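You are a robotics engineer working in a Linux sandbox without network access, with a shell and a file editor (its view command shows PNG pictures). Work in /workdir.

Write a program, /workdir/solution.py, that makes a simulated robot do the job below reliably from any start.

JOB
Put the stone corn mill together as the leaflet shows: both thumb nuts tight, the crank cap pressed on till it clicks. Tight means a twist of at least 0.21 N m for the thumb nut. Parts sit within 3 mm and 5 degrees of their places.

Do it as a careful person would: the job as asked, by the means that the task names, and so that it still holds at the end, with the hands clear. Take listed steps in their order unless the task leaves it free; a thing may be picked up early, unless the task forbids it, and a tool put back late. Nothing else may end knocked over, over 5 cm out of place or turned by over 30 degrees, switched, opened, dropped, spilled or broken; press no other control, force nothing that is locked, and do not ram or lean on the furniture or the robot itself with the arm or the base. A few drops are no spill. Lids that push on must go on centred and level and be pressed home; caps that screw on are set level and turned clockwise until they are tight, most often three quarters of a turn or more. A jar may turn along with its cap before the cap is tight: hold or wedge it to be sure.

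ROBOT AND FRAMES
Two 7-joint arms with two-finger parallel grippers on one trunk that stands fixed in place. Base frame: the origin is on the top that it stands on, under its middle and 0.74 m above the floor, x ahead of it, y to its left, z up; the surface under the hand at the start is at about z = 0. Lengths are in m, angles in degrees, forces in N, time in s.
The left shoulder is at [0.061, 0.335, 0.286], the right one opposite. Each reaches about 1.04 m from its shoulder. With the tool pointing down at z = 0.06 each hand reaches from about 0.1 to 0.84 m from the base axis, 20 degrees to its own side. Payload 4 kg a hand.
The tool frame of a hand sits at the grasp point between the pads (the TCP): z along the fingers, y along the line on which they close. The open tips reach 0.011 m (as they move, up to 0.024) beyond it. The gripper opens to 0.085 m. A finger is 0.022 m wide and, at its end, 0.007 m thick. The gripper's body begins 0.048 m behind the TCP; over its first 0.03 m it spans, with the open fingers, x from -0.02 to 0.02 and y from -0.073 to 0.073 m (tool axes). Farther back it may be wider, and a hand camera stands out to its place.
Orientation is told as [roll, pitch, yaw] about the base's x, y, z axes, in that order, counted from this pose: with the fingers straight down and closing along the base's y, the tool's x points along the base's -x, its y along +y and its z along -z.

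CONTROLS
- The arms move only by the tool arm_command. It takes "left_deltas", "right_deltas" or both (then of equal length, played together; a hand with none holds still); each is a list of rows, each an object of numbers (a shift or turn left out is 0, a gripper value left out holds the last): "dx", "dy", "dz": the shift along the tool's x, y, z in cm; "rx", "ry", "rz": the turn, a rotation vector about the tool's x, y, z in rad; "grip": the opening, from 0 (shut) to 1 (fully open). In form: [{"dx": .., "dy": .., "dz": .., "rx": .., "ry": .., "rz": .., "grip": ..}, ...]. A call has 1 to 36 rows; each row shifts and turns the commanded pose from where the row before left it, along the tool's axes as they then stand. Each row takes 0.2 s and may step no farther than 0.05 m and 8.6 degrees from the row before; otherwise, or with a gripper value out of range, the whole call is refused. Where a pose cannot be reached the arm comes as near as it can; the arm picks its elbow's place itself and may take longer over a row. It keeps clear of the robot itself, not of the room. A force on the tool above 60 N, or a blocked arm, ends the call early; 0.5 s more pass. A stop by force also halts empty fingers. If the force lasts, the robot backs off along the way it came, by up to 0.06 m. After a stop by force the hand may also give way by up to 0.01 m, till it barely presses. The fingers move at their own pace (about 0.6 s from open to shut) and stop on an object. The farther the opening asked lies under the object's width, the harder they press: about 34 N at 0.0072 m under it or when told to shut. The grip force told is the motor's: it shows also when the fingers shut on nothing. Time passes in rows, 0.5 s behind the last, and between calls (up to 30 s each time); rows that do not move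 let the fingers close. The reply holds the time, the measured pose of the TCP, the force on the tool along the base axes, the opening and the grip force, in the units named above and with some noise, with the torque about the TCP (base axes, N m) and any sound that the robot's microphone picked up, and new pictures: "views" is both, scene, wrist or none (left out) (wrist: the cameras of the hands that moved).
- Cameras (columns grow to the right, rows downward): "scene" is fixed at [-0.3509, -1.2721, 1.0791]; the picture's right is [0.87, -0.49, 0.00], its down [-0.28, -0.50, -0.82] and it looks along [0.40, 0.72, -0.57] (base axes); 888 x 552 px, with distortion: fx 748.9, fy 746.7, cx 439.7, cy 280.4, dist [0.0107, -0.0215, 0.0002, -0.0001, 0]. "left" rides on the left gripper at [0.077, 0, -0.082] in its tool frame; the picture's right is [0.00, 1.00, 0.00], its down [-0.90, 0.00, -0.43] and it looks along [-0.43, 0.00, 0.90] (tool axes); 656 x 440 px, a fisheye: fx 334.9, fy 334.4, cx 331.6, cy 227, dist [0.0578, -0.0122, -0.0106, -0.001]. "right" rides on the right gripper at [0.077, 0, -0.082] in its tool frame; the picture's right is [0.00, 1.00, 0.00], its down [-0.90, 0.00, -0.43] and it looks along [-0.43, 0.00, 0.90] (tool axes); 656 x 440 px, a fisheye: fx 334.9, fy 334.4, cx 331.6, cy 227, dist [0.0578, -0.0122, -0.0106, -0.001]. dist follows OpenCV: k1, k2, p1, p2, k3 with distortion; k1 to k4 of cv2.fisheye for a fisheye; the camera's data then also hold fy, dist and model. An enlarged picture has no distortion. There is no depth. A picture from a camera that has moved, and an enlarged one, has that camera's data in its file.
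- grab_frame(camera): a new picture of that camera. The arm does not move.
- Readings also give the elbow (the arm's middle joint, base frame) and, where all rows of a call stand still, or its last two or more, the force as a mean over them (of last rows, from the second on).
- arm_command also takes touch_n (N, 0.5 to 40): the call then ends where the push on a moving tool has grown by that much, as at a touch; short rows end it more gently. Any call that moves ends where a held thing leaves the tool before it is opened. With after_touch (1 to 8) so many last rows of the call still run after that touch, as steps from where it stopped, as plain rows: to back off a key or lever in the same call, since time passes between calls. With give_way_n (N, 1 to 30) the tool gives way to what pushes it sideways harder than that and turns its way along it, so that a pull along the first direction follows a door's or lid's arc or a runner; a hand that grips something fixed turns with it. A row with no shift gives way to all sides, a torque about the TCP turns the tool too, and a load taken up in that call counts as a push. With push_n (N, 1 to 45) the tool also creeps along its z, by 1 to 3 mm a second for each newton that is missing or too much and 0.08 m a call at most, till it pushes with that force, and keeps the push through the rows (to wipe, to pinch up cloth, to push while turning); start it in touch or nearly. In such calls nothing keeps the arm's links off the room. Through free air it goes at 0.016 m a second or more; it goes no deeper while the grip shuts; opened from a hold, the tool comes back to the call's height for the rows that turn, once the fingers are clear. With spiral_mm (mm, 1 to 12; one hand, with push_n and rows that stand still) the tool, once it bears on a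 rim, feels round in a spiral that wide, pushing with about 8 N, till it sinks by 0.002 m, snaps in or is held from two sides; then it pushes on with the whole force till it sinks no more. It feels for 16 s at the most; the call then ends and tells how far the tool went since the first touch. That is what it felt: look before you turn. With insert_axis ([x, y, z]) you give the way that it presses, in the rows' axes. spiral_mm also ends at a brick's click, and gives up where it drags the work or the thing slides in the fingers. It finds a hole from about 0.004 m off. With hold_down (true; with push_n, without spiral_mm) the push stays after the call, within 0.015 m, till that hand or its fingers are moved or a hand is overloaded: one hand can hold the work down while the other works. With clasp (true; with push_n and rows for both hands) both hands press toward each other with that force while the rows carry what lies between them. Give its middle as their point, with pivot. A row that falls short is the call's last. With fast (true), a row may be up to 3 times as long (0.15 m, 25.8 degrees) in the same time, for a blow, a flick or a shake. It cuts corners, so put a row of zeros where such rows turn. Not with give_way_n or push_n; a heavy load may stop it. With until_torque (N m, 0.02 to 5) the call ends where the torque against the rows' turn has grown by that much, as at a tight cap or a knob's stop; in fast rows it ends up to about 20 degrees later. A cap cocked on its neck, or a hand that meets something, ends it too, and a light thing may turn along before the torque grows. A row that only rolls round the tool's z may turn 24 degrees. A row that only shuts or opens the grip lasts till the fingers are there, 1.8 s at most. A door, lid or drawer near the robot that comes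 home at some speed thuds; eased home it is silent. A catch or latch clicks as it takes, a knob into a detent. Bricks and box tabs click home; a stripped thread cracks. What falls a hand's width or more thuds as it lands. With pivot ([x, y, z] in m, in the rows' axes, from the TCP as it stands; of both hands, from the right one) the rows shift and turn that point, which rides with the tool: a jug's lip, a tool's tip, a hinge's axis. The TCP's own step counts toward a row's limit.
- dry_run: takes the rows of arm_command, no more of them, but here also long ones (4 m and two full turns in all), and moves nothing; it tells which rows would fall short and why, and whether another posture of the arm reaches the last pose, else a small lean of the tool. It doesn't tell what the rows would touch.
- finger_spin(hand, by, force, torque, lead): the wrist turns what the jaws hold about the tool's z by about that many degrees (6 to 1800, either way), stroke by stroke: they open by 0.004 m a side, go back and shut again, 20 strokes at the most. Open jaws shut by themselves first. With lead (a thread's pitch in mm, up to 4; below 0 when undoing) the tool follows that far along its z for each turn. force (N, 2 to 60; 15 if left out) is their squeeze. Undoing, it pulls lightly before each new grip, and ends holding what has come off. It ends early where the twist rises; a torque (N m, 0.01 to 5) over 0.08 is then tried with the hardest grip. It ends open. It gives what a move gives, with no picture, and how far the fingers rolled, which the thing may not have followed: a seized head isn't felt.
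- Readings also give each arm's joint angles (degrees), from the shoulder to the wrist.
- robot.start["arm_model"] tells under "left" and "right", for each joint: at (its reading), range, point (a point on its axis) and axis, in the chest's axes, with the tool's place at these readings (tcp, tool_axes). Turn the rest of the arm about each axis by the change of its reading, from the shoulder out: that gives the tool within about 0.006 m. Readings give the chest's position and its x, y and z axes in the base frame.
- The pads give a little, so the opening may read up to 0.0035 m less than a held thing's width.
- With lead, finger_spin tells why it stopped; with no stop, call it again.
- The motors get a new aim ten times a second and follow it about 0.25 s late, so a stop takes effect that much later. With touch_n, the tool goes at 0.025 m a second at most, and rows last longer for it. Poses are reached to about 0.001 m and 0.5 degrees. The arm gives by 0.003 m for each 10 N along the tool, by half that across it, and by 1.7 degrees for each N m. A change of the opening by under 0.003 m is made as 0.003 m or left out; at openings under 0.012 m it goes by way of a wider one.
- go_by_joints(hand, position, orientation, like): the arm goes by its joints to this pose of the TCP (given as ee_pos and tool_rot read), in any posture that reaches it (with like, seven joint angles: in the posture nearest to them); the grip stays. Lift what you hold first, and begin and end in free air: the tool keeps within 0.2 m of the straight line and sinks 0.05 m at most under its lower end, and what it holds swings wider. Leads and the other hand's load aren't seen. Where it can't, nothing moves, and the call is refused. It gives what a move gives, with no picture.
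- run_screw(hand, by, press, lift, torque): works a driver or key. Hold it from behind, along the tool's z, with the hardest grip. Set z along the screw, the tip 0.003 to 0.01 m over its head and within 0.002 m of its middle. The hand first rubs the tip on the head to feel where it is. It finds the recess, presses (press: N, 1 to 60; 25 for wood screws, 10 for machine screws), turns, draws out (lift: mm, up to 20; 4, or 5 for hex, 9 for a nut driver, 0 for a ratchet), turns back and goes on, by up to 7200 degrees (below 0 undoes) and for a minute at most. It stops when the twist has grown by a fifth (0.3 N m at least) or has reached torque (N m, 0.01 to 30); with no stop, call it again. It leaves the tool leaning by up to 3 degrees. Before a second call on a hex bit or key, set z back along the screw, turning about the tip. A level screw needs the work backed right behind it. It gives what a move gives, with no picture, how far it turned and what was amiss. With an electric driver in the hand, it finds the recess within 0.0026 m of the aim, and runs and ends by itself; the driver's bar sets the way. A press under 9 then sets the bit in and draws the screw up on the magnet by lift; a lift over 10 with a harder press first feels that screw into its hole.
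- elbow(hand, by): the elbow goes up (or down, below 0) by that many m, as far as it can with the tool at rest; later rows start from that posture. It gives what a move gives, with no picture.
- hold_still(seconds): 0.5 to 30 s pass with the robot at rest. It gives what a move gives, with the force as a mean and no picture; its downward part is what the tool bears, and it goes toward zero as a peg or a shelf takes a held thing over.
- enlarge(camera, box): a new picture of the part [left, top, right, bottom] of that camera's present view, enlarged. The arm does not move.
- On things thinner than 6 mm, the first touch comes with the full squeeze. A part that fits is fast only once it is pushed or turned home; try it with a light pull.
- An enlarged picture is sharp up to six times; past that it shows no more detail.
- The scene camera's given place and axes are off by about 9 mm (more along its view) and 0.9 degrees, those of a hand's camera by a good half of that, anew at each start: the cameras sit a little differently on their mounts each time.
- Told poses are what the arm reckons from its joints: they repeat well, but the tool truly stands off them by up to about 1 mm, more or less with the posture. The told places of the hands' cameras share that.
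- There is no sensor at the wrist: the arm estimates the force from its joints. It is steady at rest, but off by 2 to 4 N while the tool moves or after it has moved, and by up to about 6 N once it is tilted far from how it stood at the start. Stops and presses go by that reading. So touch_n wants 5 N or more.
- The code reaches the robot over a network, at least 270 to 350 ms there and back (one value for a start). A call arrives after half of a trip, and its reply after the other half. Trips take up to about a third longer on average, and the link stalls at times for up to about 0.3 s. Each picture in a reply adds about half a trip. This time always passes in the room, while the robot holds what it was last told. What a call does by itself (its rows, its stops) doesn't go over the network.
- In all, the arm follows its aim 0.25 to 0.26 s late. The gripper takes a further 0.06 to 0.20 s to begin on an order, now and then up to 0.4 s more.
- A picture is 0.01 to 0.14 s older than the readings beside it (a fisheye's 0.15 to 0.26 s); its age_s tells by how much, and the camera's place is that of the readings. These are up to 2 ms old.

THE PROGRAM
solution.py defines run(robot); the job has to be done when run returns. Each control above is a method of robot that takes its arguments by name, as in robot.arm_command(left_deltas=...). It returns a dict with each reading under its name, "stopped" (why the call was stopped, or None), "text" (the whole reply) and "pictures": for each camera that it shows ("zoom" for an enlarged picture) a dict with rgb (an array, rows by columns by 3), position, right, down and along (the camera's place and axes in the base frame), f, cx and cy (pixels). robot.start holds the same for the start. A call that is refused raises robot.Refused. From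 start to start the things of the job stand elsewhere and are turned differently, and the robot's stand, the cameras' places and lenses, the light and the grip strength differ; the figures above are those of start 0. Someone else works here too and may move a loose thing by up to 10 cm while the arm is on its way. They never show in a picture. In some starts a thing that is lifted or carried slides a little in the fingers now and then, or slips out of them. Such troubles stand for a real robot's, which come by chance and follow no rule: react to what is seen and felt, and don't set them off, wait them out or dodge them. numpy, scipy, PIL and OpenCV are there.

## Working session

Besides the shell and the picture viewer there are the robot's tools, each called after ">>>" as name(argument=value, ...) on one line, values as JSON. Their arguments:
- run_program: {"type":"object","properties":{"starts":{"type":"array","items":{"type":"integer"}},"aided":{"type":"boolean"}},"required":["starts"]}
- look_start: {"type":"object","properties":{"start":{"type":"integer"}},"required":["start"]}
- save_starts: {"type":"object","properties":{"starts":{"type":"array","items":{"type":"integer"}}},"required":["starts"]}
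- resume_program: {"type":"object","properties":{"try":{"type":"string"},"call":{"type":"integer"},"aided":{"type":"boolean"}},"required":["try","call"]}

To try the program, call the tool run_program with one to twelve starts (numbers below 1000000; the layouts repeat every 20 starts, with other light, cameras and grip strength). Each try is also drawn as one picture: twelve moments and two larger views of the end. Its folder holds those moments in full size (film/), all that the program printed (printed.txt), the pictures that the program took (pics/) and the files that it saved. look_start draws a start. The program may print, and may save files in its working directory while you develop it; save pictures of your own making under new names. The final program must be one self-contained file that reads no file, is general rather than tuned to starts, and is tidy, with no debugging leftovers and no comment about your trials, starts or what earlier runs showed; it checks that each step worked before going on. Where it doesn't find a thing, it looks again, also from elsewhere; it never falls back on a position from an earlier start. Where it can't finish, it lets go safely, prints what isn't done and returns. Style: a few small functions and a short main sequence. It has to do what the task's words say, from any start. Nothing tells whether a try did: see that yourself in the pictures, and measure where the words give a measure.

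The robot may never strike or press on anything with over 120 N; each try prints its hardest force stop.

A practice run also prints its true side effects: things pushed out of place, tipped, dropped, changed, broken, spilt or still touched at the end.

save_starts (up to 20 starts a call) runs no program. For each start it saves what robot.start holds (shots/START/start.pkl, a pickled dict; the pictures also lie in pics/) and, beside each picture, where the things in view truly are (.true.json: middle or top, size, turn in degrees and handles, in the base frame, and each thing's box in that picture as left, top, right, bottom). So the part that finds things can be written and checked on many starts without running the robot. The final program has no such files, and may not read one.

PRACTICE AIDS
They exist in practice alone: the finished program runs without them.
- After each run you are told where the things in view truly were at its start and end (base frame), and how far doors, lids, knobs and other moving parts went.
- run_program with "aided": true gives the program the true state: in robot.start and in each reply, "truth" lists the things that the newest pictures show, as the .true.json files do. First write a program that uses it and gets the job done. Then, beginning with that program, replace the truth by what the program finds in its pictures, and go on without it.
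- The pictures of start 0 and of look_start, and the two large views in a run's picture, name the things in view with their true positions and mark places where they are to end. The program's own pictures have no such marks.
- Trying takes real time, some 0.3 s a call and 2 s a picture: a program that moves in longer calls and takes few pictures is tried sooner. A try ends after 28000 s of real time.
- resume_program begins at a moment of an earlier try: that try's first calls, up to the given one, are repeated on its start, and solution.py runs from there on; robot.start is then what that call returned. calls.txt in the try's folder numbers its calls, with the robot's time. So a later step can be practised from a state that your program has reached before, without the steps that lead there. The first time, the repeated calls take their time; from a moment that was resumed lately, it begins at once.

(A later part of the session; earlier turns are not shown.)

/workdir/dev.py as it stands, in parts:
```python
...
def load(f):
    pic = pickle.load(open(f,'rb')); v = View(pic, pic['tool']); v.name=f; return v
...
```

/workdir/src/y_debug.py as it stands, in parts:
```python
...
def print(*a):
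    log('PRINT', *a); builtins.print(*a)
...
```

```bash
cd /workdir; cat src/f_job.py
```

```text
# ------------------------------------------------------------------ looking round

def find_foot(views):
    return Survey(views).find(PLATE, (RED, PLATE[0]), [(upright((0, 0, BOARD), yaw), 1) for yaw in range(-20, 21, 5)])


def park(bench, hand):
    """Take a hand out of the way, with the elbow up."""
    rest = tool((0.40, hand.sign * 0.40 - 0.08 + 0.5 * bench.mill[1, 3], 0.34), 0)
    if norm((hand.pose - rest)[:3, 3]) > 0.01:
        bench.travel(hand, rest)
    if abs(hand.read('joint angles')[2]) > 25:
        hand.swing(rest)


def take_turn(bench, hand):
    """Make room for one hand to work."""
    for other in bench.hands:
        if other is not hand or abs(hand.read('joint angles')[2]) > 45:
            park(bench, other)


def calibrate(bench, hand):
    """Find the foot exactly, and the camera's true place on the hand, from views all round the foot."""
    take_turn(bench, hand)
    bench.travel(hand, tool(apply(bench.mill, (0, 0, 0.24)), 0))
    views = [hand.look()]
    hand.mill = find_foot(views)
    if hand.mill is None:
        raise Trouble('the foot is not where it seemed to be')
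    for y, turn in ((None, 0), (-STUD, 0), (0, -80), (STUD, 0), (0, 80)):
        if y is not None:
            at = apply(hand.mill, (0, y * hand.sign / 1000, 0.165))
            bench.travel(hand, tool(at, bearing(at - hand.shoulder) + turn))
            views += [hand.look([solid], hand.mill, 0.012) for solid in FOOT if solid.at[1] * y * hand.sign >= 0]
        mount, mill = hand.mount, hand.mill
        values, quality = fit(FOOT, views, lambda v, view: inv(view.tool @ mount @ frame(v[:3], v[3:6]))
                              @ mill @ upright((*v[6:8], 0), v[8]), [0.005] * 3 + [0.6] * 3 + [0.01, 0.01, 3], 0.015)
        hand.mount, hand.mill = mount @ frame(values[:3], values[3:6]), mill @ upright((*values[6:8], 0), values[8])
        note('calibrate', quality, values[:3] * 1000, values[3:6], hand.mill[:3, 3] * 1000, heading(hand.mill))
    if quality < 0.3:
        raise Trouble('the foot was not recognised')
    bench.mill = hand.mill


def set_up(bench):
    """Find the foot, from elsewhere if need be, and get to know both cameras."""
    for x in (0.36, 0.28, 0.46):
        for hand in bench.hands[::-1]:
            hand.swing(tool((x, 0.3 * hand.sign - 0.03, 0.34), 0))
        bench.mill = find_foot([hand.look() for hand in bench.hands])
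        if bench.mill is not None:
            break
    else:
        raise Trouble('the mill foot was not found')
    for hand in bench.hands[::-1]:
        bench.parts[1].pose = bench.mill @ frame((*np.array(HOLDER) / 1000, 0))
        calibrate(bench, hand)


def scan(bench, x, height):
    """Views all along the board."""
    views = []
    for hand in sorted(bench.hands, key=lambda hand: hand.sign * hand.pose[1, 3]):
        take_turn(bench, hand)
        hand.set_fingers(0.085)
        for y in (0.04, 0.19, 0.34):
            bench.travel(hand, tool(apply(bench.mill, (x, hand.sign * y, height)), 0))
            views.append(hand.look())
    return views


def survey(bench):
    """Look for the loose parts, and again from elsewhere if one is missing."""
    for x, height in ((-0.01, 0.28), (-0.07, 0.24), (0.06, 0.32)):
        bench.identify(scan(bench, x, height))
        if all(part.pose is not None for part in bench.parts):
            return


def locate(hand, shape, pose, turns=(0,), reach=0.008):
    """The exact pose of a thing that stands near that pose, perhaps turned, or None."""
    found, quality = settle(shape, [hand.look(shape, pose, reach + 0.004)], pose, turns, reach)
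    note('locate', quality, (found - pose)[:2, 3] * 1000, wrap(heading(found) - heading(pose)))
    return found if quality > 0.3 else None


def seated(hand, part, seat, least=0.35):
    """The part's pose if the camera shows it down on its seat, or None."""
    droop = frame(turn=(0, PLAY * (part.name == 'crank'), 0))
    guesses = [seat @ upright((0, 0, 0), turn) @ droop for turn in part.turns]
    found, quality = refine(part.shape, [hand.look(part.shape, guesses[0], 0.008)], guesses, seat,
                            [0.002, 0.002, 0.002, 1, 1, 3], 0.005)
    off = (found - seat)[:3, 3]
    note('seated', quality, (inv(hand.mill) @ found)[:3, 3] * 1000 - np.array(part.seat) * (0, 1, 1), turn_of(inv(guesses[0]) @ found))
    return found if quality > least and abs(off[2]) < 0.003 and norm(off[:2]) < 0.005 else None


# ------------------------------------------------------------------ handling

class Load:
    """A part in a hand."""

    def __init__(self, bench, part, grip, hand, hold):
        """Look at the part closely and close the fingers on it."""
        self.bench, self.part, self.hand = bench, part, hand
        self.width, self.wobble = grip.width / 1000, grip.wobble
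        take_turn(bench, hand)
        hand.set_fingers(self.width + 2 * GAPE)
        rise = 0.03 + max(skin(part.shape)[:, 2].max(), 0.038) - grip.at[2] / 1000
        back = frame((0, 0, 0.06) if part.lying else part.pose[:3, 2] * rise)
        bench.travel(hand, back @ part.pose @ hold)
        pose = locate(hand, part.shape, part.pose, part.turns)
        if pose is None:
            raise Missing(f'the {part.name} is not where it was')
        part.pose = pose
        hand.go(back @ pose @ hold)
        if hand.move(pose @ hold, touch_n=10):
            raise Trouble(f'something is in the way of the fingers at the {part.name}')
        hand.set_fingers(0)
        self.grasped = self.held = inv(hand.pose) @ pose  # the part in the tool's frame, at first and at present
        self.held[1, 3] = inv(hold)[1, 3]
        self.check()
        bench.load = self

    @property
    def pose(self):
        return self.hand.pose @ self.held

    def above(self, place):
        return self.pose[2, 3] - place[2, 3]

    def check(self):
        if abs(self.hand.read('width') - self.width + 0.0005) > min(0.004, self.width * 0.6):
            raise Trouble(f'the {self.part.name} is not in the fingers')

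    def inspect(self):
        """See how the part sits in the fingers, as it may have slid in them; False if that cannot be made out."""
        self.check()
        hand, shape, pose = self.hand, self.part.shape, self.hand.pose @ self.grasped
        pads = hand.pose @ frame((0, 0, tip(self.width) - 0.005))
        spare = apply(pose, skin(shape))[:, 2].max() - pads[2, 3]
        shifts = list(product(np.arange(0, max(spare, 0.006), 0.005), self.wobble, self.wobble))
        guesses = [pads @ frame(turn=(droop, 0, 0)) @ inv(pads) @ raised(pose, -slide) @ upright((0, 0, 0), turn)
                   for slide, droop, turn in shifts]
        found, quality = refine(shape, [hand.look(shape, pose, 0.012)], guesses, pads,
                                [0.001, 0.0005, 0.0015, max(1, *self.wobble), 4, 3], 0.005,
                                [0.04 * any(shift) + 4 * shift[0] for shift in shifts])
        note('in hand', quality, (inv(pads) @ found @ inv(pose) @ pads)[:3, 3] * 1000, turn_of(inv(pads) @ found @ inv(pose) @ pads))
        if quality > 0.18:
            self.held = inv(hand.pose) @ found
        return quality > 0.18

    def carry(self, place):
        self.hand.go(raised(self.hand.aim, 0.045 if self.part.name == 'spindle' else 0.02), step=0.01)
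        self.bench.travel(self.hand, place @ inv(self.held), self)

    def line_up(self, place):
        self.hand.go(raised(place, self.above(place)) @ inv(self.held))

    def sink(self, place):
        """Straight down, until it touches."""
        self.hand.move(raised(self.hand.aim, -self.above(place) - 0.06), step=0.003, touch_n=7)
        note('above', self.above(place) * 1000)
        self.check()

    def release(self, place, rise):
        self.hand.set_fingers(self.width + 2 * GAPE)
        self.part.pose, self.bench.load = place, None
        self.hand.move(raised(self.hand.pose, rise))

    def put_down(self, place):
        self.carry(raised(place, 0.1 if self.part.name == 'spindle' else 0.03))
        self.inspect()
        self.line_up(place)
        self.sink(place)
        self.release(place, 0.05)


def fetch(bench, part):
    """Take a part in its proper grip, after moving it into the open if need be; returns it and its seat."""
    twins = [twin for twin in bench.parts if twin.name == part.name and not twin.home and twin.pose is not None]
    if not twins:
        raise Missing(f'the {part.name} was not found')
    for _ in range(3):
        for twin in twins:
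            part.pose, twin.pose = twin.pose, part.pose
            plan = bench.choose(part, part.grip, lambda hand: seats(part, hand.mill))
            if plan:
                return Load(bench, part, part.grip, *plan[:2]), plan[2]
        places, grip, twins = bench.free_places(part), part.spare or part.grip, [part]
        if part.lying:
            grip = SideGrip((*grip.at[:2], skin(part.shape)[:, 2].max() * 1000 - 8), grip.width, (40, -40, -50, -60, -70))
        plan = bench.choose(part, grip, lambda hand: places)
        if plan is None:
            break
        Load(bench, part, grip, *plan[:2]).put_down(plan[2])
    raise Missing(f'there is no way to take the {part.name}')


# ------------------------------------------------------------------ the job

def twist(hand, goal, pace):
    """Turn what the fingers hold and let go; returns the twist (N m) that it took in the end."""
    stopped = hand.follow([hand.aim] + hand.line(hand.aim, goal, 0.01, pace), until_torque=HARD)
    holding = hand.read('moment')[2]
    hand.set_fingers(0.036)
    note('twist', holding, hand.read('moment')[2])
    return HARD if 'torque' in stopped else holding - hand.read('moment')[2]


def tighten(load, seat):
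    """Run a nut down its stud in half turns, then go on in short, slow strokes until it is tight."""
    hand, middle = load.hand, bearing(seat[:3, 3] - load.hand.shoulder)

    def holding(gap, turn):
        return seat @ upright((0, 0, max(gap, 0)), middle + turn - heading(seat @ inv(load.held))) @ inv(load.held)

    gap, down, twists = load.above(seat), False, []
    load.bench.load = None  # once on the thread it cannot be put back
    for stroke in range(60):
        start = wrap(heading(hand.pose) - middle)
        end, pace = (start - 45, 1.5) if down else (-90, 8)
        torque = twist(hand, holding(gap - PITCH * (start - end) / 360, end), pace)
        gap -= PITCH * (start - wrap(heading(hand.pose) - middle)) / 360
        note('stroke', gap * 1000, torque)
        if down:
            twists.append(torque)
        if twists.count(HARD) >= 5 or (len(twists) >= 14 and max(twists) > TIGHT):  # weak fingers need many strokes
            return
        down = down or gap < -0.0005 or (gap < 0.002 and torque > TIGHT)
        hand.go(holding(gap, 90 - 9 * (stroke % 4) * down))  # the grip falls on other ribs each time
        hand.set_fingers(0)
        load.check()
    raise Trouble('the thumb nut does not get tight')


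def press_home(hand):
    """Press on the cap, harder and harder, until it clicks."""
    for force in (16, 24, 32):
        hand.send([{}] * 8, push_n=force)
        if set(hand.sounds) - {'thud'}:
            return
    raise Trouble('the cap did not click')


def way_on(bench, hand, part, seat):
    """The seat, lined up with the spindle for the parts that fit it closely."""
    spindle = seats(bench.parts[1], hand.mill)[0]
    if part.name in ('crank', 'cap'):
        hand.go(hand.aim @ frame((0, 0.03, 0)))  # the part would hide the spindle's head
        shape, turns = (HEAD, bench.parts[1].turns) if part.name == 'crank' else (HEAD[1:], (0,))
        head = locate(hand, shape, spindle, turns, 0.005)
        spindle = seat if head is None else head
    elif part.name != 'lower stone':
        return seat
    turn = wrap(heading(spindle) - heading(seat), 90) if part.yaws else 0
    return upright((*spindle[:2, 3], seat[2, 3]), heading(seat) + turn)


def slide_on(load, seat, hover):
    """Slide a part down as far as it goes; where it catches, look again and feel for the way."""
    hand, part = load.hand, load.part
    rest = 0.0105 if part.name == 'thumb nut' else 0.003
    for attempt in range(4):
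        if not load.inspect() and not part.retaken:
            part.retaken = True
            raise Trouble(f'the {part.name} has shifted in the fingers')
        way = way_on(load.bench, hand, part, seat)
        load.line_up(way)
        load.sink(way)
        if load.above(seat) > rest:
            load.inspect()
        if load.above(seat) > rest and attempt and part.name != 'hopper':  # that would turn in its grip
            hand.send([{}], push_n=10, spiral_mm=4, insert_axis=(-hand.pose[2, :3]).tolist())
            load.sink(way)
        if load.above(seat) <= rest:
            return
        hand.move(raised(hand.pose, -load.above(hover)), step=0.005)
    raise Trouble(f'the {part.name} does not go down')


def fit_part(bench, part):
    """One step of the leaflet."""
    load, seat = fetch(bench, part)
    hand, hover = load.hand, raised(seat, part.entry / 1000 + 0.03)
    load.carry(hover)
    hand.sounds.clear()
    slide_on(load, seat, hover)
    if part.name == 'thumb nut':
        tighten(load, seat)
    if part.name == 'cap':
        press_home(hand)
    part.home, bench.load = True, None
    if part.name in ('lower stone', 'upper stone', 'crank', 'cap'):
        hand.move(raised(seat, load.above(seat)) @ inv(load.held))
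    load.release(seat, -load.above(hover))
    if seated(hand, part, seat) is None:
        raise Trouble(f'the {part.name} does not show on its seat')


def point_crank(bench, crank):
    """Turn the crank, and the spindle with it, until it points as the leaflet shows."""
    plan = bench.choose(crank, crank.grip, lambda hand: seats(crank, hand.mill))
    if plan is None:
        raise Trouble('the crank is out of reach')
    hand, hold, seat = plan
    take_turn(bench, hand)
    for _ in range(3):
        hand.set_fingers(crank.grip.width / 1000 + 2 * GAPE)
        bench.travel(hand, raised(seat @ hold, 0.055))
        pose = seated(hand, crank, seat)
        if pose is None:
            raise Trouble('the crank does not show on its seat')
        off = wrap(heading(seat) - heading(pose))
        if abs(off) < 2 or hand.move(seat @ hold, touch_n=10):
            return
        hand.set_fingers(0)
        hand.move(*[seat @ upright((0, 0, 0), turn) @ hold for turn in (off + np.sign(off) * PLAY, off)])


def let_go(bench):
    """Put back what a hand still holds, open the fingers and draw them clear."""
    load = bench.load
    if load:
        load.hand.send([{}] * 4)
        load.width = load.hand.read('width')
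        if load.width > 0.001:
            load.put_down(load.part.pose if lean(load.part.pose) < 1 else bench.free_places(load.part)[0])
        else:
            load.part.pose = load.pose
    bench.load = None
    for hand in bench.hands:
        hand.set_fingers(hand.read('width') + 2 * GAPE)
        hand.move(raised(hand.pose, max(0.28 - hand.pose[2, 3], 0)))


def recover(bench, part):
    """After a mishap: empty the hands, and see whether the part is on its seat all the same."""
    let_go(bench)
    was_home, part.home = part.home, False
    for hand in bench.hands:
        seat = seats(part, hand.mill)[0]
        if norm((hand.pose - seat)[:2, 3]) < 0.07 and (was_home or part.name not in ('thumb nut', 'cap')):
            hand.set_fingers(0.085)
            hand.go(raised(hand.pose, 0.25 - hand.pose[2, 3]))
            if seated(hand, part, seat, 0.35 if was_home else 0.55) is not None:
                part.pose, part.home = seat, True


def leads(bench, part):
    """After a mishap, the poses in which to look for a part: upright on the board, or else fallen over."""
    recover(bench, part)
    if not part.home:
        near = (bench.mill if part.pose is None else part.pose)[:3, 3]
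        survey(bench)
        yield part.pose
        yield from bench.fallen(part, near, scan(bench, 0.06, 0.32) + scan(bench, -0.03, 0.26))


def follow_up(bench, part, poses):
    """Fit a part from the first of these poses in which it is to be had; True once it is home."""
    for part.pose in poses:
        try:
            fit_part(bench, part)
            break
        except Missing as trouble:
            print(trouble)
    return part.home


def persist(bench, part):
    """Do a step, and set about it anew after a mishap."""
    for mishaps in range(5):
        try:
            if follow_up(bench, part, leads(bench, part) if mishaps else [part.pose]):
                return
        except Trouble as trouble:
            print(trouble)
    raise Trouble(f'gave up on the {part.name}')


def run(robot):
    bench = Bench(robot)
    try:
        set_up(bench)
        survey(bench)
        for part in bench.parts:
            persist(bench, part)
        point_crank(bench, bench.parts[-2])
    except Trouble as trouble:
        print(trouble)
    try:
        let_go(bench)
        for hand in bench.hands if bench.mill is not None else []:
            park(bench, hand)
    except Trouble as trouble:
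        print(trouble)
    undone = [part.name for part in bench.parts if not part.home]
    print('not fitted: ' + ', '.join(undone) if undone else 'the mill is assembled')
```

```bash
cd /workdir; cat t25.py; echo ------; cat m11.py; echo ------; cat m12.py; echo -----; cat src/y_debug.py; echo ----; cat dev.py; cat m6.py; diff <(cat src_bak4/f_job.py) src/f_job.py | head -150
```

```text
from t8 import *
import dev,re
cv2.setNumThreads(1)
cases=pickle.load(open('cases.pkl','rb'))
PN={'masa pan':0,'lower millstone':2,'upper millstone':3,'feed worm':4,'spacer sleeve':5,'mill hopper':7,'thumb nut':8,'mill crank':10,'crank cap':11}
MIDP={0:(0,0,.015),2:(0,0,.017),3:(0,0,.0175),4:(0,0,.029),5:(0,0,.018),7:(0,0,.023),8:(0,0,.0085),10:(.041,0,.022),11:(0,0,.008)}
class Fake:
    def __init__(s,lens): s.start={'pictures':dict(zip(('left','right'),lens)),**{f'{h}_ee_pos':[.4,.3*g,.3] for h,g in (('left',1),('right',-1))},**{f'{h}_tool_rot':[0,0,0] for h in ('left','right')}}
def bench_of(path):
    s=pickle.load(open(path,'rb')); b=Bench(Fake(s['lens'])); b.mill=s['mill']
    for p,x in zip(b.parts,s['poses']): p.pose,p.home=x
    for h,x in zip(b.hands,s['hands']): h.mount,h.mill=x
    return b
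def plan_for(b,part):
    plan=b.choose(part,part.grip,lambda hand: seats(part,hand.mill)); kind='proper'
    if not plan:
        grip=part.spare or part.grip; kind='spare'
        if part.lying: grip = SideGrip((*grip.at[:2], skin(part.shape)[:, 2].max() * 1000 - 8), grip.width, (40, -40, -50, -60, -70))
        places=b.free_places(part); plan=b.choose(part,grip,lambda hand: places)
    if not plan: return 'no way'
    h,hold,place=plan; L=lambda p: 180-lean(p)
    return f"{kind} {h.side} pick lean {L(part.pose@hold):.0f} strain {h.strain(part.pose@hold):.2f} place lean {L(place@hold):.0f} strain {h.strain(place@hold):.2f} at {place[:2,3]*1000}"
def job(i):
    c=cases[i]; b=bench_of(c['state']); views=[loadview(p)[0] for p in c['views']]; t0=time.time()
    k=PN[c['truth']['name']]; part=b.parts[k]; ce=np.array(c['truth']['centre'])
    if c['truth']['name']=='spacer sleeve' : part.home=False
    P=b.fallen(part,ce+(0.04,0.03,0),views)
    out=f"case {i} {part.name} tilt {c['truth']['tilt']} {time.time()-t0:.0f}s\n"
    for p in P:
        part.pose=p; out+=f"   lean {lean(p):.0f} dir {bearing(p[:3,2]):.0f} err {(apply(p,MIDP[k])-ce)*1000} {plan_for(b,part)}\n"
    return out
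if __name__=='__main__':
    for o in Pool(2).imap(job,[int(a) for a in sys.argv[1:]]): print(o,end='',flush=True)
------

# ---- practice only: let each part go at a random point of its way
import random
DROP = [False]
_follow = Hand.follow
def follow(self, path, **options):
    if DROP[0] == 2 and len(path) > 6:
        DROP[0] = False
        k = random.randint(len(path) // 4, len(path) - 2)
        path = path[:k + 4]
        rows = [row(inv(a) @ b) for a, b in zip(path, path[1:])]
        rows[k - 1]['grip'] = float(min(1, (self.read('width') + 0.012) / 0.085))
        for first in range(0, len(rows), 36):
            self.aim = path[min(first + 36, len(rows))]
            if self.send(rows[first:first + 36]): break
        log('DROP at', (path[k][:3, 3] * 1000).round().tolist())
        self.send([{'grip': 0.0}, {}, {}]) if False else self.send([{}] * 6)
        raise Trouble('the part slipped out of the fingers (forced)')
    return _follow(self, path, **options)
Hand.follow = follow
_travel = Bench.travel
def travel(self, hand, goal, load=None):
    if load and DROP[0]: DROP[0] = 2
    try: _travel(self, hand, goal, load)
    except Trouble as t:
        if 'slipped' in str(t): self.load = None
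        raise
Bench.travel = travel
------
def tighten(load, seat): load.bench.load = None
def run(robot):
    b = Bench(Spy(robot)); random.seed(int(robot.start['left_ee_pos'][0] * 1e4) + int(robot.start['right_ee_pos'][1] * 1e4))
    set_up(b); survey(b)
    for part in b.parts:
        try:
            DROP[0] = part.name != 'spindle'
            try: fit_part(b, part)
            except Trouble as t:
                log('PRINT', t); DROP[0] = False; recover(b, part)
                if not part.home and part.name not in ('thumb nut', 'cap'): fit_part(b, part)
        except Trouble as t:
            log('PRINT', t, '- skipped')
            try: let_go(b)
            except Trouble: pass
            part.home = True
-----


# ================================================================== development only
import pickle, os, time, json, builtins, traceback
from PIL import Image
np.set_printoptions(precision=2, suppress=True, linewidth=220)
CALLS, TRUTH = [0], {}
def log(*a, end='\n'):
    with open('log.txt', 'a') as f: builtins.print(*a, file=f, end=end)
def print(*a):
    log('PRINT', *a); builtins.print(*a)
def note(*a):
    log('   ', *[np.round(np.array(x, float), 2).tolist() if not isinstance(x, str) and x is not None else x for x in a])
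_call = Hand.call
def call(self, control, **k):
    aim = self.aim; s = _call(self, control, **k); CALLS[0] += 1
    d = ((self.pose[:3, 3] - aim[:3, 3]) * 1000).round(1).tolist()
    r = self.reply
    rows = k.get(self.side + '_deltas', [])
    opts = {a: b for a, b in k.items() if not a.endswith('deltas') and a not in ('like', 'position', 'orientation', 'hand', 'insert_axis')}
    if rows and 'grip' in rows[0]: opts['grip'] = round(rows[0]['grip'] * 85, 1)
    extra = {a: b for a, b in r.items() if not a.startswith(('left', 'right', 'chest', 'stopped')) and a not in ('text', 'clock', 'pictures', 'truth', 'stopped', 'arm_model')}
    log(f"#{CALLS[0]} t{r['clock']:.0f} {self.side[0]} {'' if control == 'arm_command' else control}{opts or ''} p{(self.read('ee_pos') * 1000).round(1).tolist()} d{d} F{self.read('ft_force').round().astype(int).tolist()} w{self.read('width') * 1000:.1f} ey{self.read('elbow')[1] - (self.mill[1, 3] if self.mill is not None else 0):.2f} q{self.read('joint angles').round().astype(int).tolist()} {(s or '')[:150].replace('the force on the tool changed by as much as was asked; the commanded pose now lies on the row', 'TOUCH')} {extra or ''}")
    if 'push_n' in k: log('    TEXT', [l for l in r['text'].split('\n') if not l.startswith(('left', 'right', 'chest', 'clock'))])
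    return s
Hand.call = call
class Spy:
    def __init__(self, robot): self.robot = robot
    def __getattr__(self, name):
        f = getattr(self.robot, name)
        if not callable(f) or isinstance(f, type): return f
        def g(**k):
            r = f(**k); Spy.last = r; return r
        return g
_look = Hand.look
def look(self, *a, **k):
    n = CALLS[0]; v = _look(self, *a, **k)
    if CALLS[0] == n: CALLS[0] += 1
    v.n, v.side, v.width, v.truth = CALLS[0], self.side, float(self.read('width')), Spy.last.get('truth', [])
    pickle.dump(dict(v.lens, tool=v.tool, side=self.side, mount=self.mount, width=v.width, n=v.n, truth=v.truth), open(f'v{v.n:03d}.pkl', 'wb'))
    return v
Hand.look = look
NAMES = {'PAN': 'masa pan', 'SPINDLE': 'mill spindle', 'HEAD': 'mill spindle', 'LOWER': 'lower millstone', 'UPPER': 'upper millstone', 'WORM': 'feed worm', 'SLEEVE': 'spacer sleeve', 'HOPPER': 'mill hopper', 'NUT': 'thumb nut', 'CRANK': 'mill crank', 'CAP': 'crank cap'}
MID = {'PAN': 15, 'SPINDLE': 84.5, 'HEAD': 84.5, 'LOWER': 17, 'UPPER': 17.5, 'WORM': 29, 'SLEEVE': 18, 'HOPPER': 23, 'NUT': 8.5, 'CRANK': 22, 'CAP': 8}
_refine = refine
def refine(shape, views, guesses, axes, slack, reach, handicaps=0):
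    found, q = _refine(shape, views, guesses, axes, slack, reach, handicaps)
    if len(views) > 1: return found, q
    v = views[0]
    im = v.lens['rgb'].copy(); pose = inv(v.tool @ v.mount) @ found
    for u in v.trace(shape, pose)[1]: cv2.circle(im, (int(u[0] * 8), int(u[1] * 8)), 7, (0, 255, 255), -1, cv2.LINE_AA, 3)
    Image.fromarray(im).save(f'o{v.n:03d}.jpg', quality=88)
    name = [k for k, s in globals().items() if s is shape and k.isupper()]
    pickle.dump(dict(shape=name, pose=pose, guesses=guesses, axes=axes, q=q, slack=slack, reach=reach), open(f'f{v.n:03d}.pkl', 'wb'))
    log(f'    (o{v.n:03d})', end='')
    if name and name[0] in NAMES:
        mid = apply(found, (0.041 * (name[0] == 'CRANK'), 0, MID[name[0]] / 1000))
        ts = [t for t in v.truth if t['name'] == NAMES[name[0]]]
        if ts:
            t = min(ts, key=lambda t: norm(t['centre'] - mid)); log(f" [true-seen {((t['centre'] - mid) * 1000).round(1).tolist()} tilt {t['tilt']} yaw {t['yaw']:.0f} seen {heading(found):.0f}]", end='')
    return found, q
def save_state(bench, name):
    pickle.dump(dict(calls=CALLS[0], mill=bench.mill, poses=[(p.pose, p.home) for p in bench.parts], hands=[(h.mount, h.mill) for h in bench.hands], lens=[h.lens.lens for h in bench.hands]), open(f'state_{name}.pkl', 'wb'))
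    log(f'== state {name} after call {CALLS[0]}')
def load_state(robot, path):
    s = pickle.load(open(path, 'rb'))
    robot.start['pictures'] = dict(zip(('left', 'right'), s['lens']))
    bench = Bench(Spy(robot)); bench.mill = s['mill']; CALLS[0] = s['calls']
    for p, x in zip(bench.parts, s['poses']): p.pose, p.home = x
    for h, x in zip(bench.hands, s['hands']): h.mount, h.mill = x
    return bench
_fit_part = fit_part
def fit_part(bench, part):
    note('=====', part.name); save_state(bench, CALLS[0]); _fit_part(bench, part)
_recover = recover
def recover(bench, part):
    for t in bench.hands[0].robot.grab_frame(camera='scene').get('truth', []):
        if part.name.split()[-1] in t['name']: log('NOW', t['name'], t['centre'], 'yaw', t['yaw'], 'tilt', t['tilt'])
    CALLS[0] += 1; note('===== recover', part.name); save_state(bench, CALLS[0]); _recover(bench, part)
_run = run
def run(robot):
    try:
        _run(Spy(robot))
        if 'truth' in robot.start:
            for t in robot.grab_frame(camera='scene')['truth']: log('END', t['name'], t['centre'], 'yaw', t['yaw'], 'tilt', t['tilt'])
    except Exception:
        log(traceback.format_exc()); raise
----
import sys, glob, pickle, time
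from PIL import Image
for f in sorted(glob.glob('/workdir/src/[a-f]_*.py')): exec(compile(open(f).read(), f, 'exec'))
np.set_printoptions(precision=3, suppress=True, linewidth=200)
from sheet import sheet
def load(f):
    pic = pickle.load(open(f,'rb')); v = View(pic, pic['tool']); v.name=f; return v
def draw(v, shape, pose, name, crop=False):
    im = v.lens['rgb'].copy(); _, px, n = v.trace(shape, pose)
    for u in px: cv2.circle(im,(int(u[0]*8),int(u[1]*8)),7,(0,255,255),-1,cv2.LINE_AA,3)
    Image.fromarray(im).save(name); return name
def note(*a): pass
def run(robot):
    b = load_state(robot, STATE)
    try:
        for part in b.parts: persist(b, part)
        point_crank(b, b.parts[-2])
    except Trouble as t: print(t)
    let_go(b)
    for t in b.hands[0].robot.grab_frame(camera='scene')['truth']: log('END', t['name'], t['centre'], 'yaw', t['yaw'], 'tilt', t['tilt'])
62a63,74
> def scan(bench, x, height):
>     """Views all along the board."""
>     views = []
>     for hand in sorted(bench.hands, key=lambda hand: hand.sign * hand.pose[1, 3]):
>         take_turn(bench, hand)
>         hand.set_fingers(0.085)
>         for y in (0.04, 0.19, 0.34):
>             bench.travel(hand, tool(apply(bench.mill, (x, hand.sign * y, height)), 0))
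>             views.append(hand.look())
>     return views
> 
> 
64c76
<     """Look over the whole board for the loose parts, and again from elsewhere if one is missing."""
---
>     """Look for the loose parts, and again from elsewhere if one is missing."""
66,73c78
<         views = []
<         for hand in sorted(bench.hands, key=lambda hand: hand.sign * hand.pose[1, 3]):
<             take_turn(bench, hand)
<             hand.set_fingers(0.085)
<             for y in (0.04, 0.19, 0.34):
<                 bench.travel(hand, tool(apply(bench.mill, (x, hand.sign * y, height)), 0))
<                 views.append(hand.look())
<         bench.identify(views)
---
>         bench.identify(scan(bench, x, height))
80,82c85
<     guesses = [pose @ upright((0, 0, 0), turn) for turn in turns]
<     found, quality = refine(shape, hand.look(shape, pose, reach + 0.004), guesses, pose,
<                             [reach, reach, 1e-6, 1e-3, 1e-3, 12], reach)
---
>     found, quality = settle(shape, [hand.look(shape, pose, reach + 0.004)], pose, turns, reach)
87c90
< def seated(hand, part, seat):
---
> def seated(hand, part, seat, least=0.35):
91c94
<     found, quality = refine(part.shape, hand.look(part.shape, guesses[0], 0.008), guesses, seat,
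---
>     found, quality = refine(part.shape, [hand.look(part.shape, guesses[0], 0.008)], guesses, seat,
95c98
<     return found if quality > 0.35 and abs(off[2]) < 0.003 and norm(off[:2]) < 0.005 else None
---
>     return found if quality > least and abs(off[2]) < 0.003 and norm(off[:2]) < 0.005 else None
109,110c112,114
<         tall = max(skin(part.shape)[:, 2].max(), 0.038)
<         bench.travel(hand, raised(part.pose @ hold, 0.03 + tall - grip.at[2] / 1000))
---
>         rise = 0.03 + max(skin(part.shape)[:, 2].max(), 0.038) - grip.at[2] / 1000
>         back = frame((0, 0, 0.06) if part.lying else part.pose[:3, 2] * rise)
>         bench.travel(hand, back @ part.pose @ hold)
113c117
<             raise Trouble(f'the {part.name} is not where it was')
---
>             raise Missing(f'the {part.name} is not where it was')
115c119
<         hand.go(raised(pose @ hold, hand.pose[2, 3] - (pose @ hold)[2, 3]))
---
>         hand.go(back @ pose @ hold)
144c148
<         found, quality = refine(shape, hand.look(shape, pose, 0.012), guesses, pads,
---
>         found, quality = refine(shape, [hand.look(shape, pose, 0.012)], guesses, pads,
148c152
<         if quality > 0.25:
---
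>         if quality > 0.18:
150c154
<         return quality > 0.25
---
>         return quality > 0.18
182c186
<         raise Trouble(f'the {part.name} was not found')
---
>         raise Missing(f'the {part.name} was not found')
189a194,195
>         if part.lying:
>             grip = SideGrip((*grip.at[:2], skin(part.shape)[:, 2].max() * 1000 - 8), grip.width, (40, -40, -50, -60, -70))
194c200
<     raise Trouble(f'there is no way to take the {part.name}')
---
>     raise Missing(f'there is no way to take the {part.name}')
225c231
<         if twists.count(HARD) >= 3 or (len(twists) >= 14 and max(twists) > TIGHT):  # weak fingers need many strokes
---
>         if twists.count(HARD) >= 5 or (len(twists) >= 14 and max(twists) > TIGHT):  # weak fingers need many strokes
253c259,260
<     return upright((*spindle[:2, 3], seat[2, 3]), heading(seat) + wrap(heading(spindle) - heading(seat), 90) * bool(part.yaws))
---
>     turn = wrap(heading(spindle) - heading(seat), 90) if part.yaws else 0
>     return upright((*spindle[:2, 3], seat[2, 3]), heading(seat) + turn)
261c268,269
<         if not load.inspect():
---
>         if not load.inspect() and not part.retaken:
>             part.retaken = True
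289c297
<     if part.name in ('lower stone', 'crank', 'cap'):
---
>     if part.name in ('lower stone', 'upper stone', 'crank', 'cap'):
323c331,333
<             load.put_down(load.part.pose)
---
>             load.put_down(load.part.pose if lean(load.part.pose) < 1 else bench.free_places(load.part)[0])
>         else:
>             load.part.pose = load.pose
331c341
<     """After a mishap: see whether the part is on its seat, and else look over the board afresh."""
---
>     """After a mishap: empty the hands, and see whether the part is on its seat all the same."""
336c346
<         if norm((hand.pose - seat)[:2, 3]) < 0.07:
---
>         if norm((hand.pose - seat)[:2, 3]) < 0.07 and (was_home or part.name not in ('thumb nut', 'cap')):
339,340c349,355
<             part.home = seated(hand, part, seat) is not None and (was_home or part.name not in ('thumb nut', 'cap'))
<             part.pose = seat
---
>             if seated(hand, part, seat, 0.35 if was_home else 0.55) is not None:
>                 part.pose, part.home = seat, True
> 
> 
> def leads(bench, part):
>     """After a mishap, the poses in which to look for a part: upright on the board, or else fallen over."""
>     recover(bench, part)
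341a357
>         near = (bench.mill if part.pose is None else part.pose)[:3, 3]
342a359,371
>         yield part.pose
>         yield from bench.fallen(part, near, scan(bench, 0.06, 0.32) + scan(bench, -0.03, 0.26))
> 
> 
> def follow_up(bench, part, poses):
>     """Fit a part from the first of these poses in which it is to be had; True once it is home."""
>     for part.pose in poses:
>         try:
>             fit_part(bench, part)
>             break
>         except Missing as trouble:
>             print(trouble)
>     return part.home
347c376
<     for attempt in range(5):
---
>     for mishaps in range(5):
349,353c378,379
<             if attempt:
<                 recover(bench, part)
```

```bash
cd /workdir; ls runs | tail -40; python3 -c "
import pickle
c=pickle.load(open('cases.pkl','rb'))
print(type(c), len(c))
for i,x in enumerate(c): print(i, [ (y if isinstance(y,(str,int,float)) else type(y).__name__) for y in x] if isinstance(x,(list,tuple)) else x)
"
```

```text
034_start103
034_start106
034_start107
034_start110
034_start204
034_start206
034_start211
034_start43
034_start65
035_start107
036_start206
037_start206
038_start206
039_start312
039_start313
039_start314
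039_start315
039_start316
039_start317
039_start318
039_start319
039_start320
039_start321
039_start322
039_start323
040_start400
041_start401
041_start402
041_start403
041_start404
041_start405
041_start406
041_start407
041_start408
041_start409
041_start410
041_start411
041_start412
042_start420
042_start421
<class 'list'> 20
0 {'state': 'runs/020_start100/state_92.pkl', 'views': ['runs/020_start100/v100.pkl', 'runs/020_start100/v102.pkl', 'runs/020_start100/v104.pkl', 'runs/020_start100/v108.pkl', 'runs/020_start100/v110.pkl', 'runs/020_start100/v112.pkl'], 'truth': {'name': 'lower millstone', 'centre': [0.095, 0.005, 0.026], 'size': [0.1, 0.1, 0.034], 'yaw': -87.0, 'tilt': 153, 'foot_top_z': [-0.013, 0.064]}}
1 {'state': 'runs/020_start100/state_149.pkl', 'views': ['runs/020_start100/v156.pkl', 'runs/020_start100/v158.pkl', 'runs/020_start100/v160.pkl', 'runs/020_start100/v164.pkl', 'runs/020_start100/v166.pkl', 'runs/020_start100/v168.pkl'], 'truth': {'name': 'lower millstone', 'centre': [0.098, 0.002, 0.02], 'size': [0.1, 0.1, 0.034], 'yaw': -84.0, 'tilt': 162, 'foot_top_z': [-0.016, 0.056]}}
2 {'state': 'runs/020_start100/state_258.pkl', 'views': ['runs/020_start100/v265.pkl', 'runs/020_start100/v267.pkl', 'runs/020_start100/v269.pkl', 'runs/020_start100/v273.pkl', 'runs/020_start100/v275.pkl', 'runs/020_start100/v277.pkl'], 'truth': {'name': 'lower millstone', 'centre': [0.098, 0.002, 0.019], 'size': [0.1, 0.1, 0.034], 'yaw': -81.0, 'tilt': 169, 'foot_top_z': [-0.01, 0.048]}}
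3 {'state': 'runs/020_start107/state_123.pkl', 'views': ['runs/020_start107/v131.pkl', 'runs/020_start107/v133.pkl', 'runs/020_start107/v135.pkl', 'runs/020_start107/v139.pkl', 'runs/020_start107/v141.pkl', 'runs/020_start107/v143.pkl'], 'truth': {'name': 'feed worm', 'centre': [0.561, -0.013, 0.028], 'size': [0.023, 0.023, 0.058], 'yaw': -78.0, 'tilt': 51, 'foot_top_z': [-0.001, 0.058]}}
4 {'state': 'runs/039_start320/state_124.pkl', 'views': ['runs/039_start320/v132.pkl', 'runs/039_start320/v134.pkl', 'runs/039_start320/v136.pkl', 'runs/039_start320/v140.pkl', 'runs/039_start320/v142.pkl', 'runs/039_start320/v144.pkl'], 'truth': {'name': 'feed worm', 'centre': [0.492, 0.007, 0.023], 'size': [0.023, 0.023, 0.058], 'yaw': 20.0, 'tilt': 90, 'foot_top_z': [0.008, 0.038]}}
5 {'state': 'runs/042_start420/state_96.pkl', 'views': ['runs/042_start420/v106.pkl', 'runs/042_start420/v108.pkl', 'runs/042_start420/v110.pkl', 'runs/042_start420/v114.pkl', 'runs/042_start420/v116.pkl', 'runs/042_start420/v118.pkl'], 'truth': {'name': 'lower millstone', 'centre': [0.352, 0.021, 0.078], 'size': [0.1, 0.1, 0.034], 'yaw': 105.0, 'tilt': 124, 'foot_top_z': [0.027, 0.129]}}
6 {'state': 'runs/042_start420/state_173.pkl', 'views': ['runs/042_start420/v183.pkl', 'runs/042_start420/v185.pkl', 'runs/042_start420/v187.pkl', 'runs/042_start420/v192.pkl', 'runs/042_start420/v194.pkl', 'runs/042_start420/v196.pkl'], 'truth': {'name': 'upper millstone', 'centre': [0.175, -0.078, 0.018], 'size': [0.1, 0.1, 0.035], 'yaw': -157.0, 'tilt': 180, 'foot_top_z': [0.0, 0.035]}}
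7 {'state': 'runs/042_start420/state_242.pkl', 'views': ['runs/042_start420/v249.pkl', 'runs/042_start420/v251.pkl', 'runs/042_start420/v253.pkl', 'runs/042_start420/v257.pkl', 'runs/042_start420/v259.pkl', 'runs/042_start420/v261.pkl'], 'truth': {'name': 'feed worm', 'centre': [0.48, -0.056, 0.023], 'size': [0.023, 0.023, 0.058], 'yaw': 148.0, 'tilt': 90, 'foot_top_z': [0.008, 0.038]}}
8 {'state': 'runs/042_start420/state_412.pkl', 'views': ['runs/042_start420/v422.pkl', 'runs/042_start420/v424.pkl', 'runs/042_start420/v426.pkl', 'runs/042_start420/v430.pkl', 'runs/042_start420/v432.pkl', 'runs/042_start420/v434.pkl'], 'truth': {'name': 'lower millstone', 'centre': [0.346, 0.018, 0.078], 'size': [0.1, 0.1, 0.034], 'yaw': 111.0, 'tilt': 124, 'foot_top_z': [0.026, 0.13]}}
9 {'state': 'runs/042_start420/state_506.pkl', 'views': ['runs/042_start420/v516.pkl', 'runs/042_start420/v518.pkl', 'runs/042_start420/v520.pkl', 'runs/042_start420/v525.pkl', 'runs/042_start420/v527.pkl', 'runs/042_start420/v529.pkl'], 'truth': {'name': 'mill hopper', 'centre': [0.399, -0.06, 0.093], 'size': [0.22, 0.116, 0.046], 'yaw': 53.0, 'tilt': 89, 'foot_top_z': [0.008, 0.177]}}
10 {'state': 'runs/042_start420/state_632.pkl', 'views': ['runs/042_start420/v639.pkl', 'runs/042_start420/v641.pkl', 'runs/042_start420/v643.pkl', 'runs/042_start420/v647.pkl', 'runs/042_start420/v649.pkl', 'runs/042_start420/v651.pkl'], 'truth': {'name': 'mill crank', 'centre': [0.311, -0.212, 0.024], 'size': [0.106, 0.026, 0.044], 'yaw': -105.0, 'tilt': 87, 'foot_top_z': [0.01, 0.039]}}
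11 {'state': 'runs/042_start421/state_64.pkl', 'views': ['runs/042_start421/v074.pkl', 'runs/042_start421/v076.pkl', 'runs/042_start421/v078.pkl', 'runs/042_start421/v082.pkl', 'runs/042_start421/v084.pkl', 'runs/042_start421/v086.pkl'], 'truth': {'name': 'masa pan', 'centre': [0.351, 0.062, 0.075], 'size': [0.152, 0.152, 0.03], 'yaw': 179.0, 'tilt': 48, 'foot_top_z': [-0.009, 0.16]}}
12 {'state': 'runs/042_start421/state_323.pkl', 'views': ['runs/042_start421/v330.pkl', 'runs/042_start421/v332.pkl', 'runs/042_start421/v334.pkl', 'runs/042_start421/v338.pkl', 'runs/042_start421/v340.pkl', 'runs/042_start421/v342.pkl'], 'truth': {'name': 'spacer sleeve', 'centre': [0.418, -0.13, 0.021], 'size': [0.02, 0.02, 0.036], 'yaw': -168.0, 'tilt': 90, 'foot_top_z': [0.008, 0.034]}}
13 {'state': 'runs/042_start421/state_403.pkl', 'views': ['runs/042_start421/v410.pkl', 'runs/042_start421/v412.pkl', 'runs/042_start421/v414.pkl', 'runs/042_start421/v419.pkl', 'runs/042_start421/v421.pkl', 'runs/042_start421/v423.pkl'], 'truth': {'name': 'masa pan', 'centre': [0.345, 0.089, 0.036], 'size': [0.152, 0.152, 0.03], 'yaw': -176.0, 'tilt': 8, 'foot_top_z': [0.011, 0.062]}}
14 {'state': 'runs/042_start421/state_473.pkl', 'views': ['runs/042_start421/v483.pkl', 'runs/042_start421/v485.pkl', 'runs/042_start421/v487.pkl', 'runs/042_start421/v492.pkl', 'runs/042_start421/v494.pkl', 'runs/042_start421/v496.pkl'], 'truth': {'name': 'masa pan', 'centre': [0.342, 0.092, 0.036], 'size': [0.152, 0.152, 0.03], 'yaw': -178.0, 'tilt': 8, 'foot_top_z': [0.011, 0.061]}}
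15 {'state': 'runs/042_start421/state_473.pkl', 'views': ['runs/042_start421/v483.pkl', 'runs/042_start421/v485.pkl', 'runs/042_start421/v487.pkl', 'runs/042_start421/v492.pkl', 'runs/042_start421/v494.pkl', 'runs/042_start421/v496.pkl'], 'truth': {'name': 'spacer sleeve', 'centre': [0.426, -0.128, 0.021], 'size': [0.02, 0.02, 0.036], 'yaw': -165.0, 'tilt': 90, 'foot_top_z': [0.008, 0.034]}}
16 {'state': 'runs/042_start421/state_473.pkl', 'views': ['runs/042_start421/v483.pkl', 'runs/042_start421/v485.pkl', 'runs/042_start421/v487.pkl', 'runs/042_start421/v492.pkl', 'runs/042_start421/v494.pkl', 'runs/042_start421/v496.pkl'], 'truth': {'name': 'mill hopper', 'centre': [0.404, -0.141, 0.054], 'size': [0.22, 0.116, 0.046], 'yaw': 95.0, 'tilt': 30, 'foot_top_z': [-0.004, 0.111]}}
17 {'state': 'runs/042_start421/state_546.pkl', 'views': ['runs/042_start421/v556.pkl', 'runs/042_start421/v558.pkl', 'runs/042_start421/v560.pkl', 'runs/042_start421/v564.pkl', 'runs/042_start421/v566.pkl', 'runs/042_start421/v568.pkl'], 'truth': {'name': 'mill hopper', 'centre': [0.414, -0.142, 0.049], 'size': [0.22, 0.116, 0.046], 'yaw': 91.0, 'tilt': 17, 'foot_top_z': [0.01, 0.088]}}
18 {'state': 'runs/042_start421/state_546.pkl', 'views': ['runs/042_start421/v556.pkl', 'runs/042_start421/v558.pkl', 'runs/042_start421/v560.pkl', 'runs/042_start421/v564.pkl', 'runs/042_start421/v566.pkl', 'runs/042_start421/v568.pkl'], 'truth': {'name': 'spacer sleeve', 'centre': [0.44, -0.126, 0.022], 'size': [0.02, 0.02, 0.036], 'yaw': -165.0, 'tilt': 90, 'foot_top_z': [0.008, 0.036]}}
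19 {'state': 'runs/042_start421/state_612.pkl', 'views': ['runs/042_start421/v622.pkl', 'runs/042_start421/v624.pkl', 'runs/042_start421/v626.pkl', 'runs/042_start421/v630.pkl', 'runs/042_start421/v632.pkl', 'runs/042_start421/v634.pkl'], 'truth': {'name': 'spacer sleeve', 'centre': [0.441, -0.126, 0.022], 'size': [0.02, 0.02, 0.036], 'yaw': -165.0, 'tilt': 90, 'foot_top_z': [0.008, 0.036]}}
```

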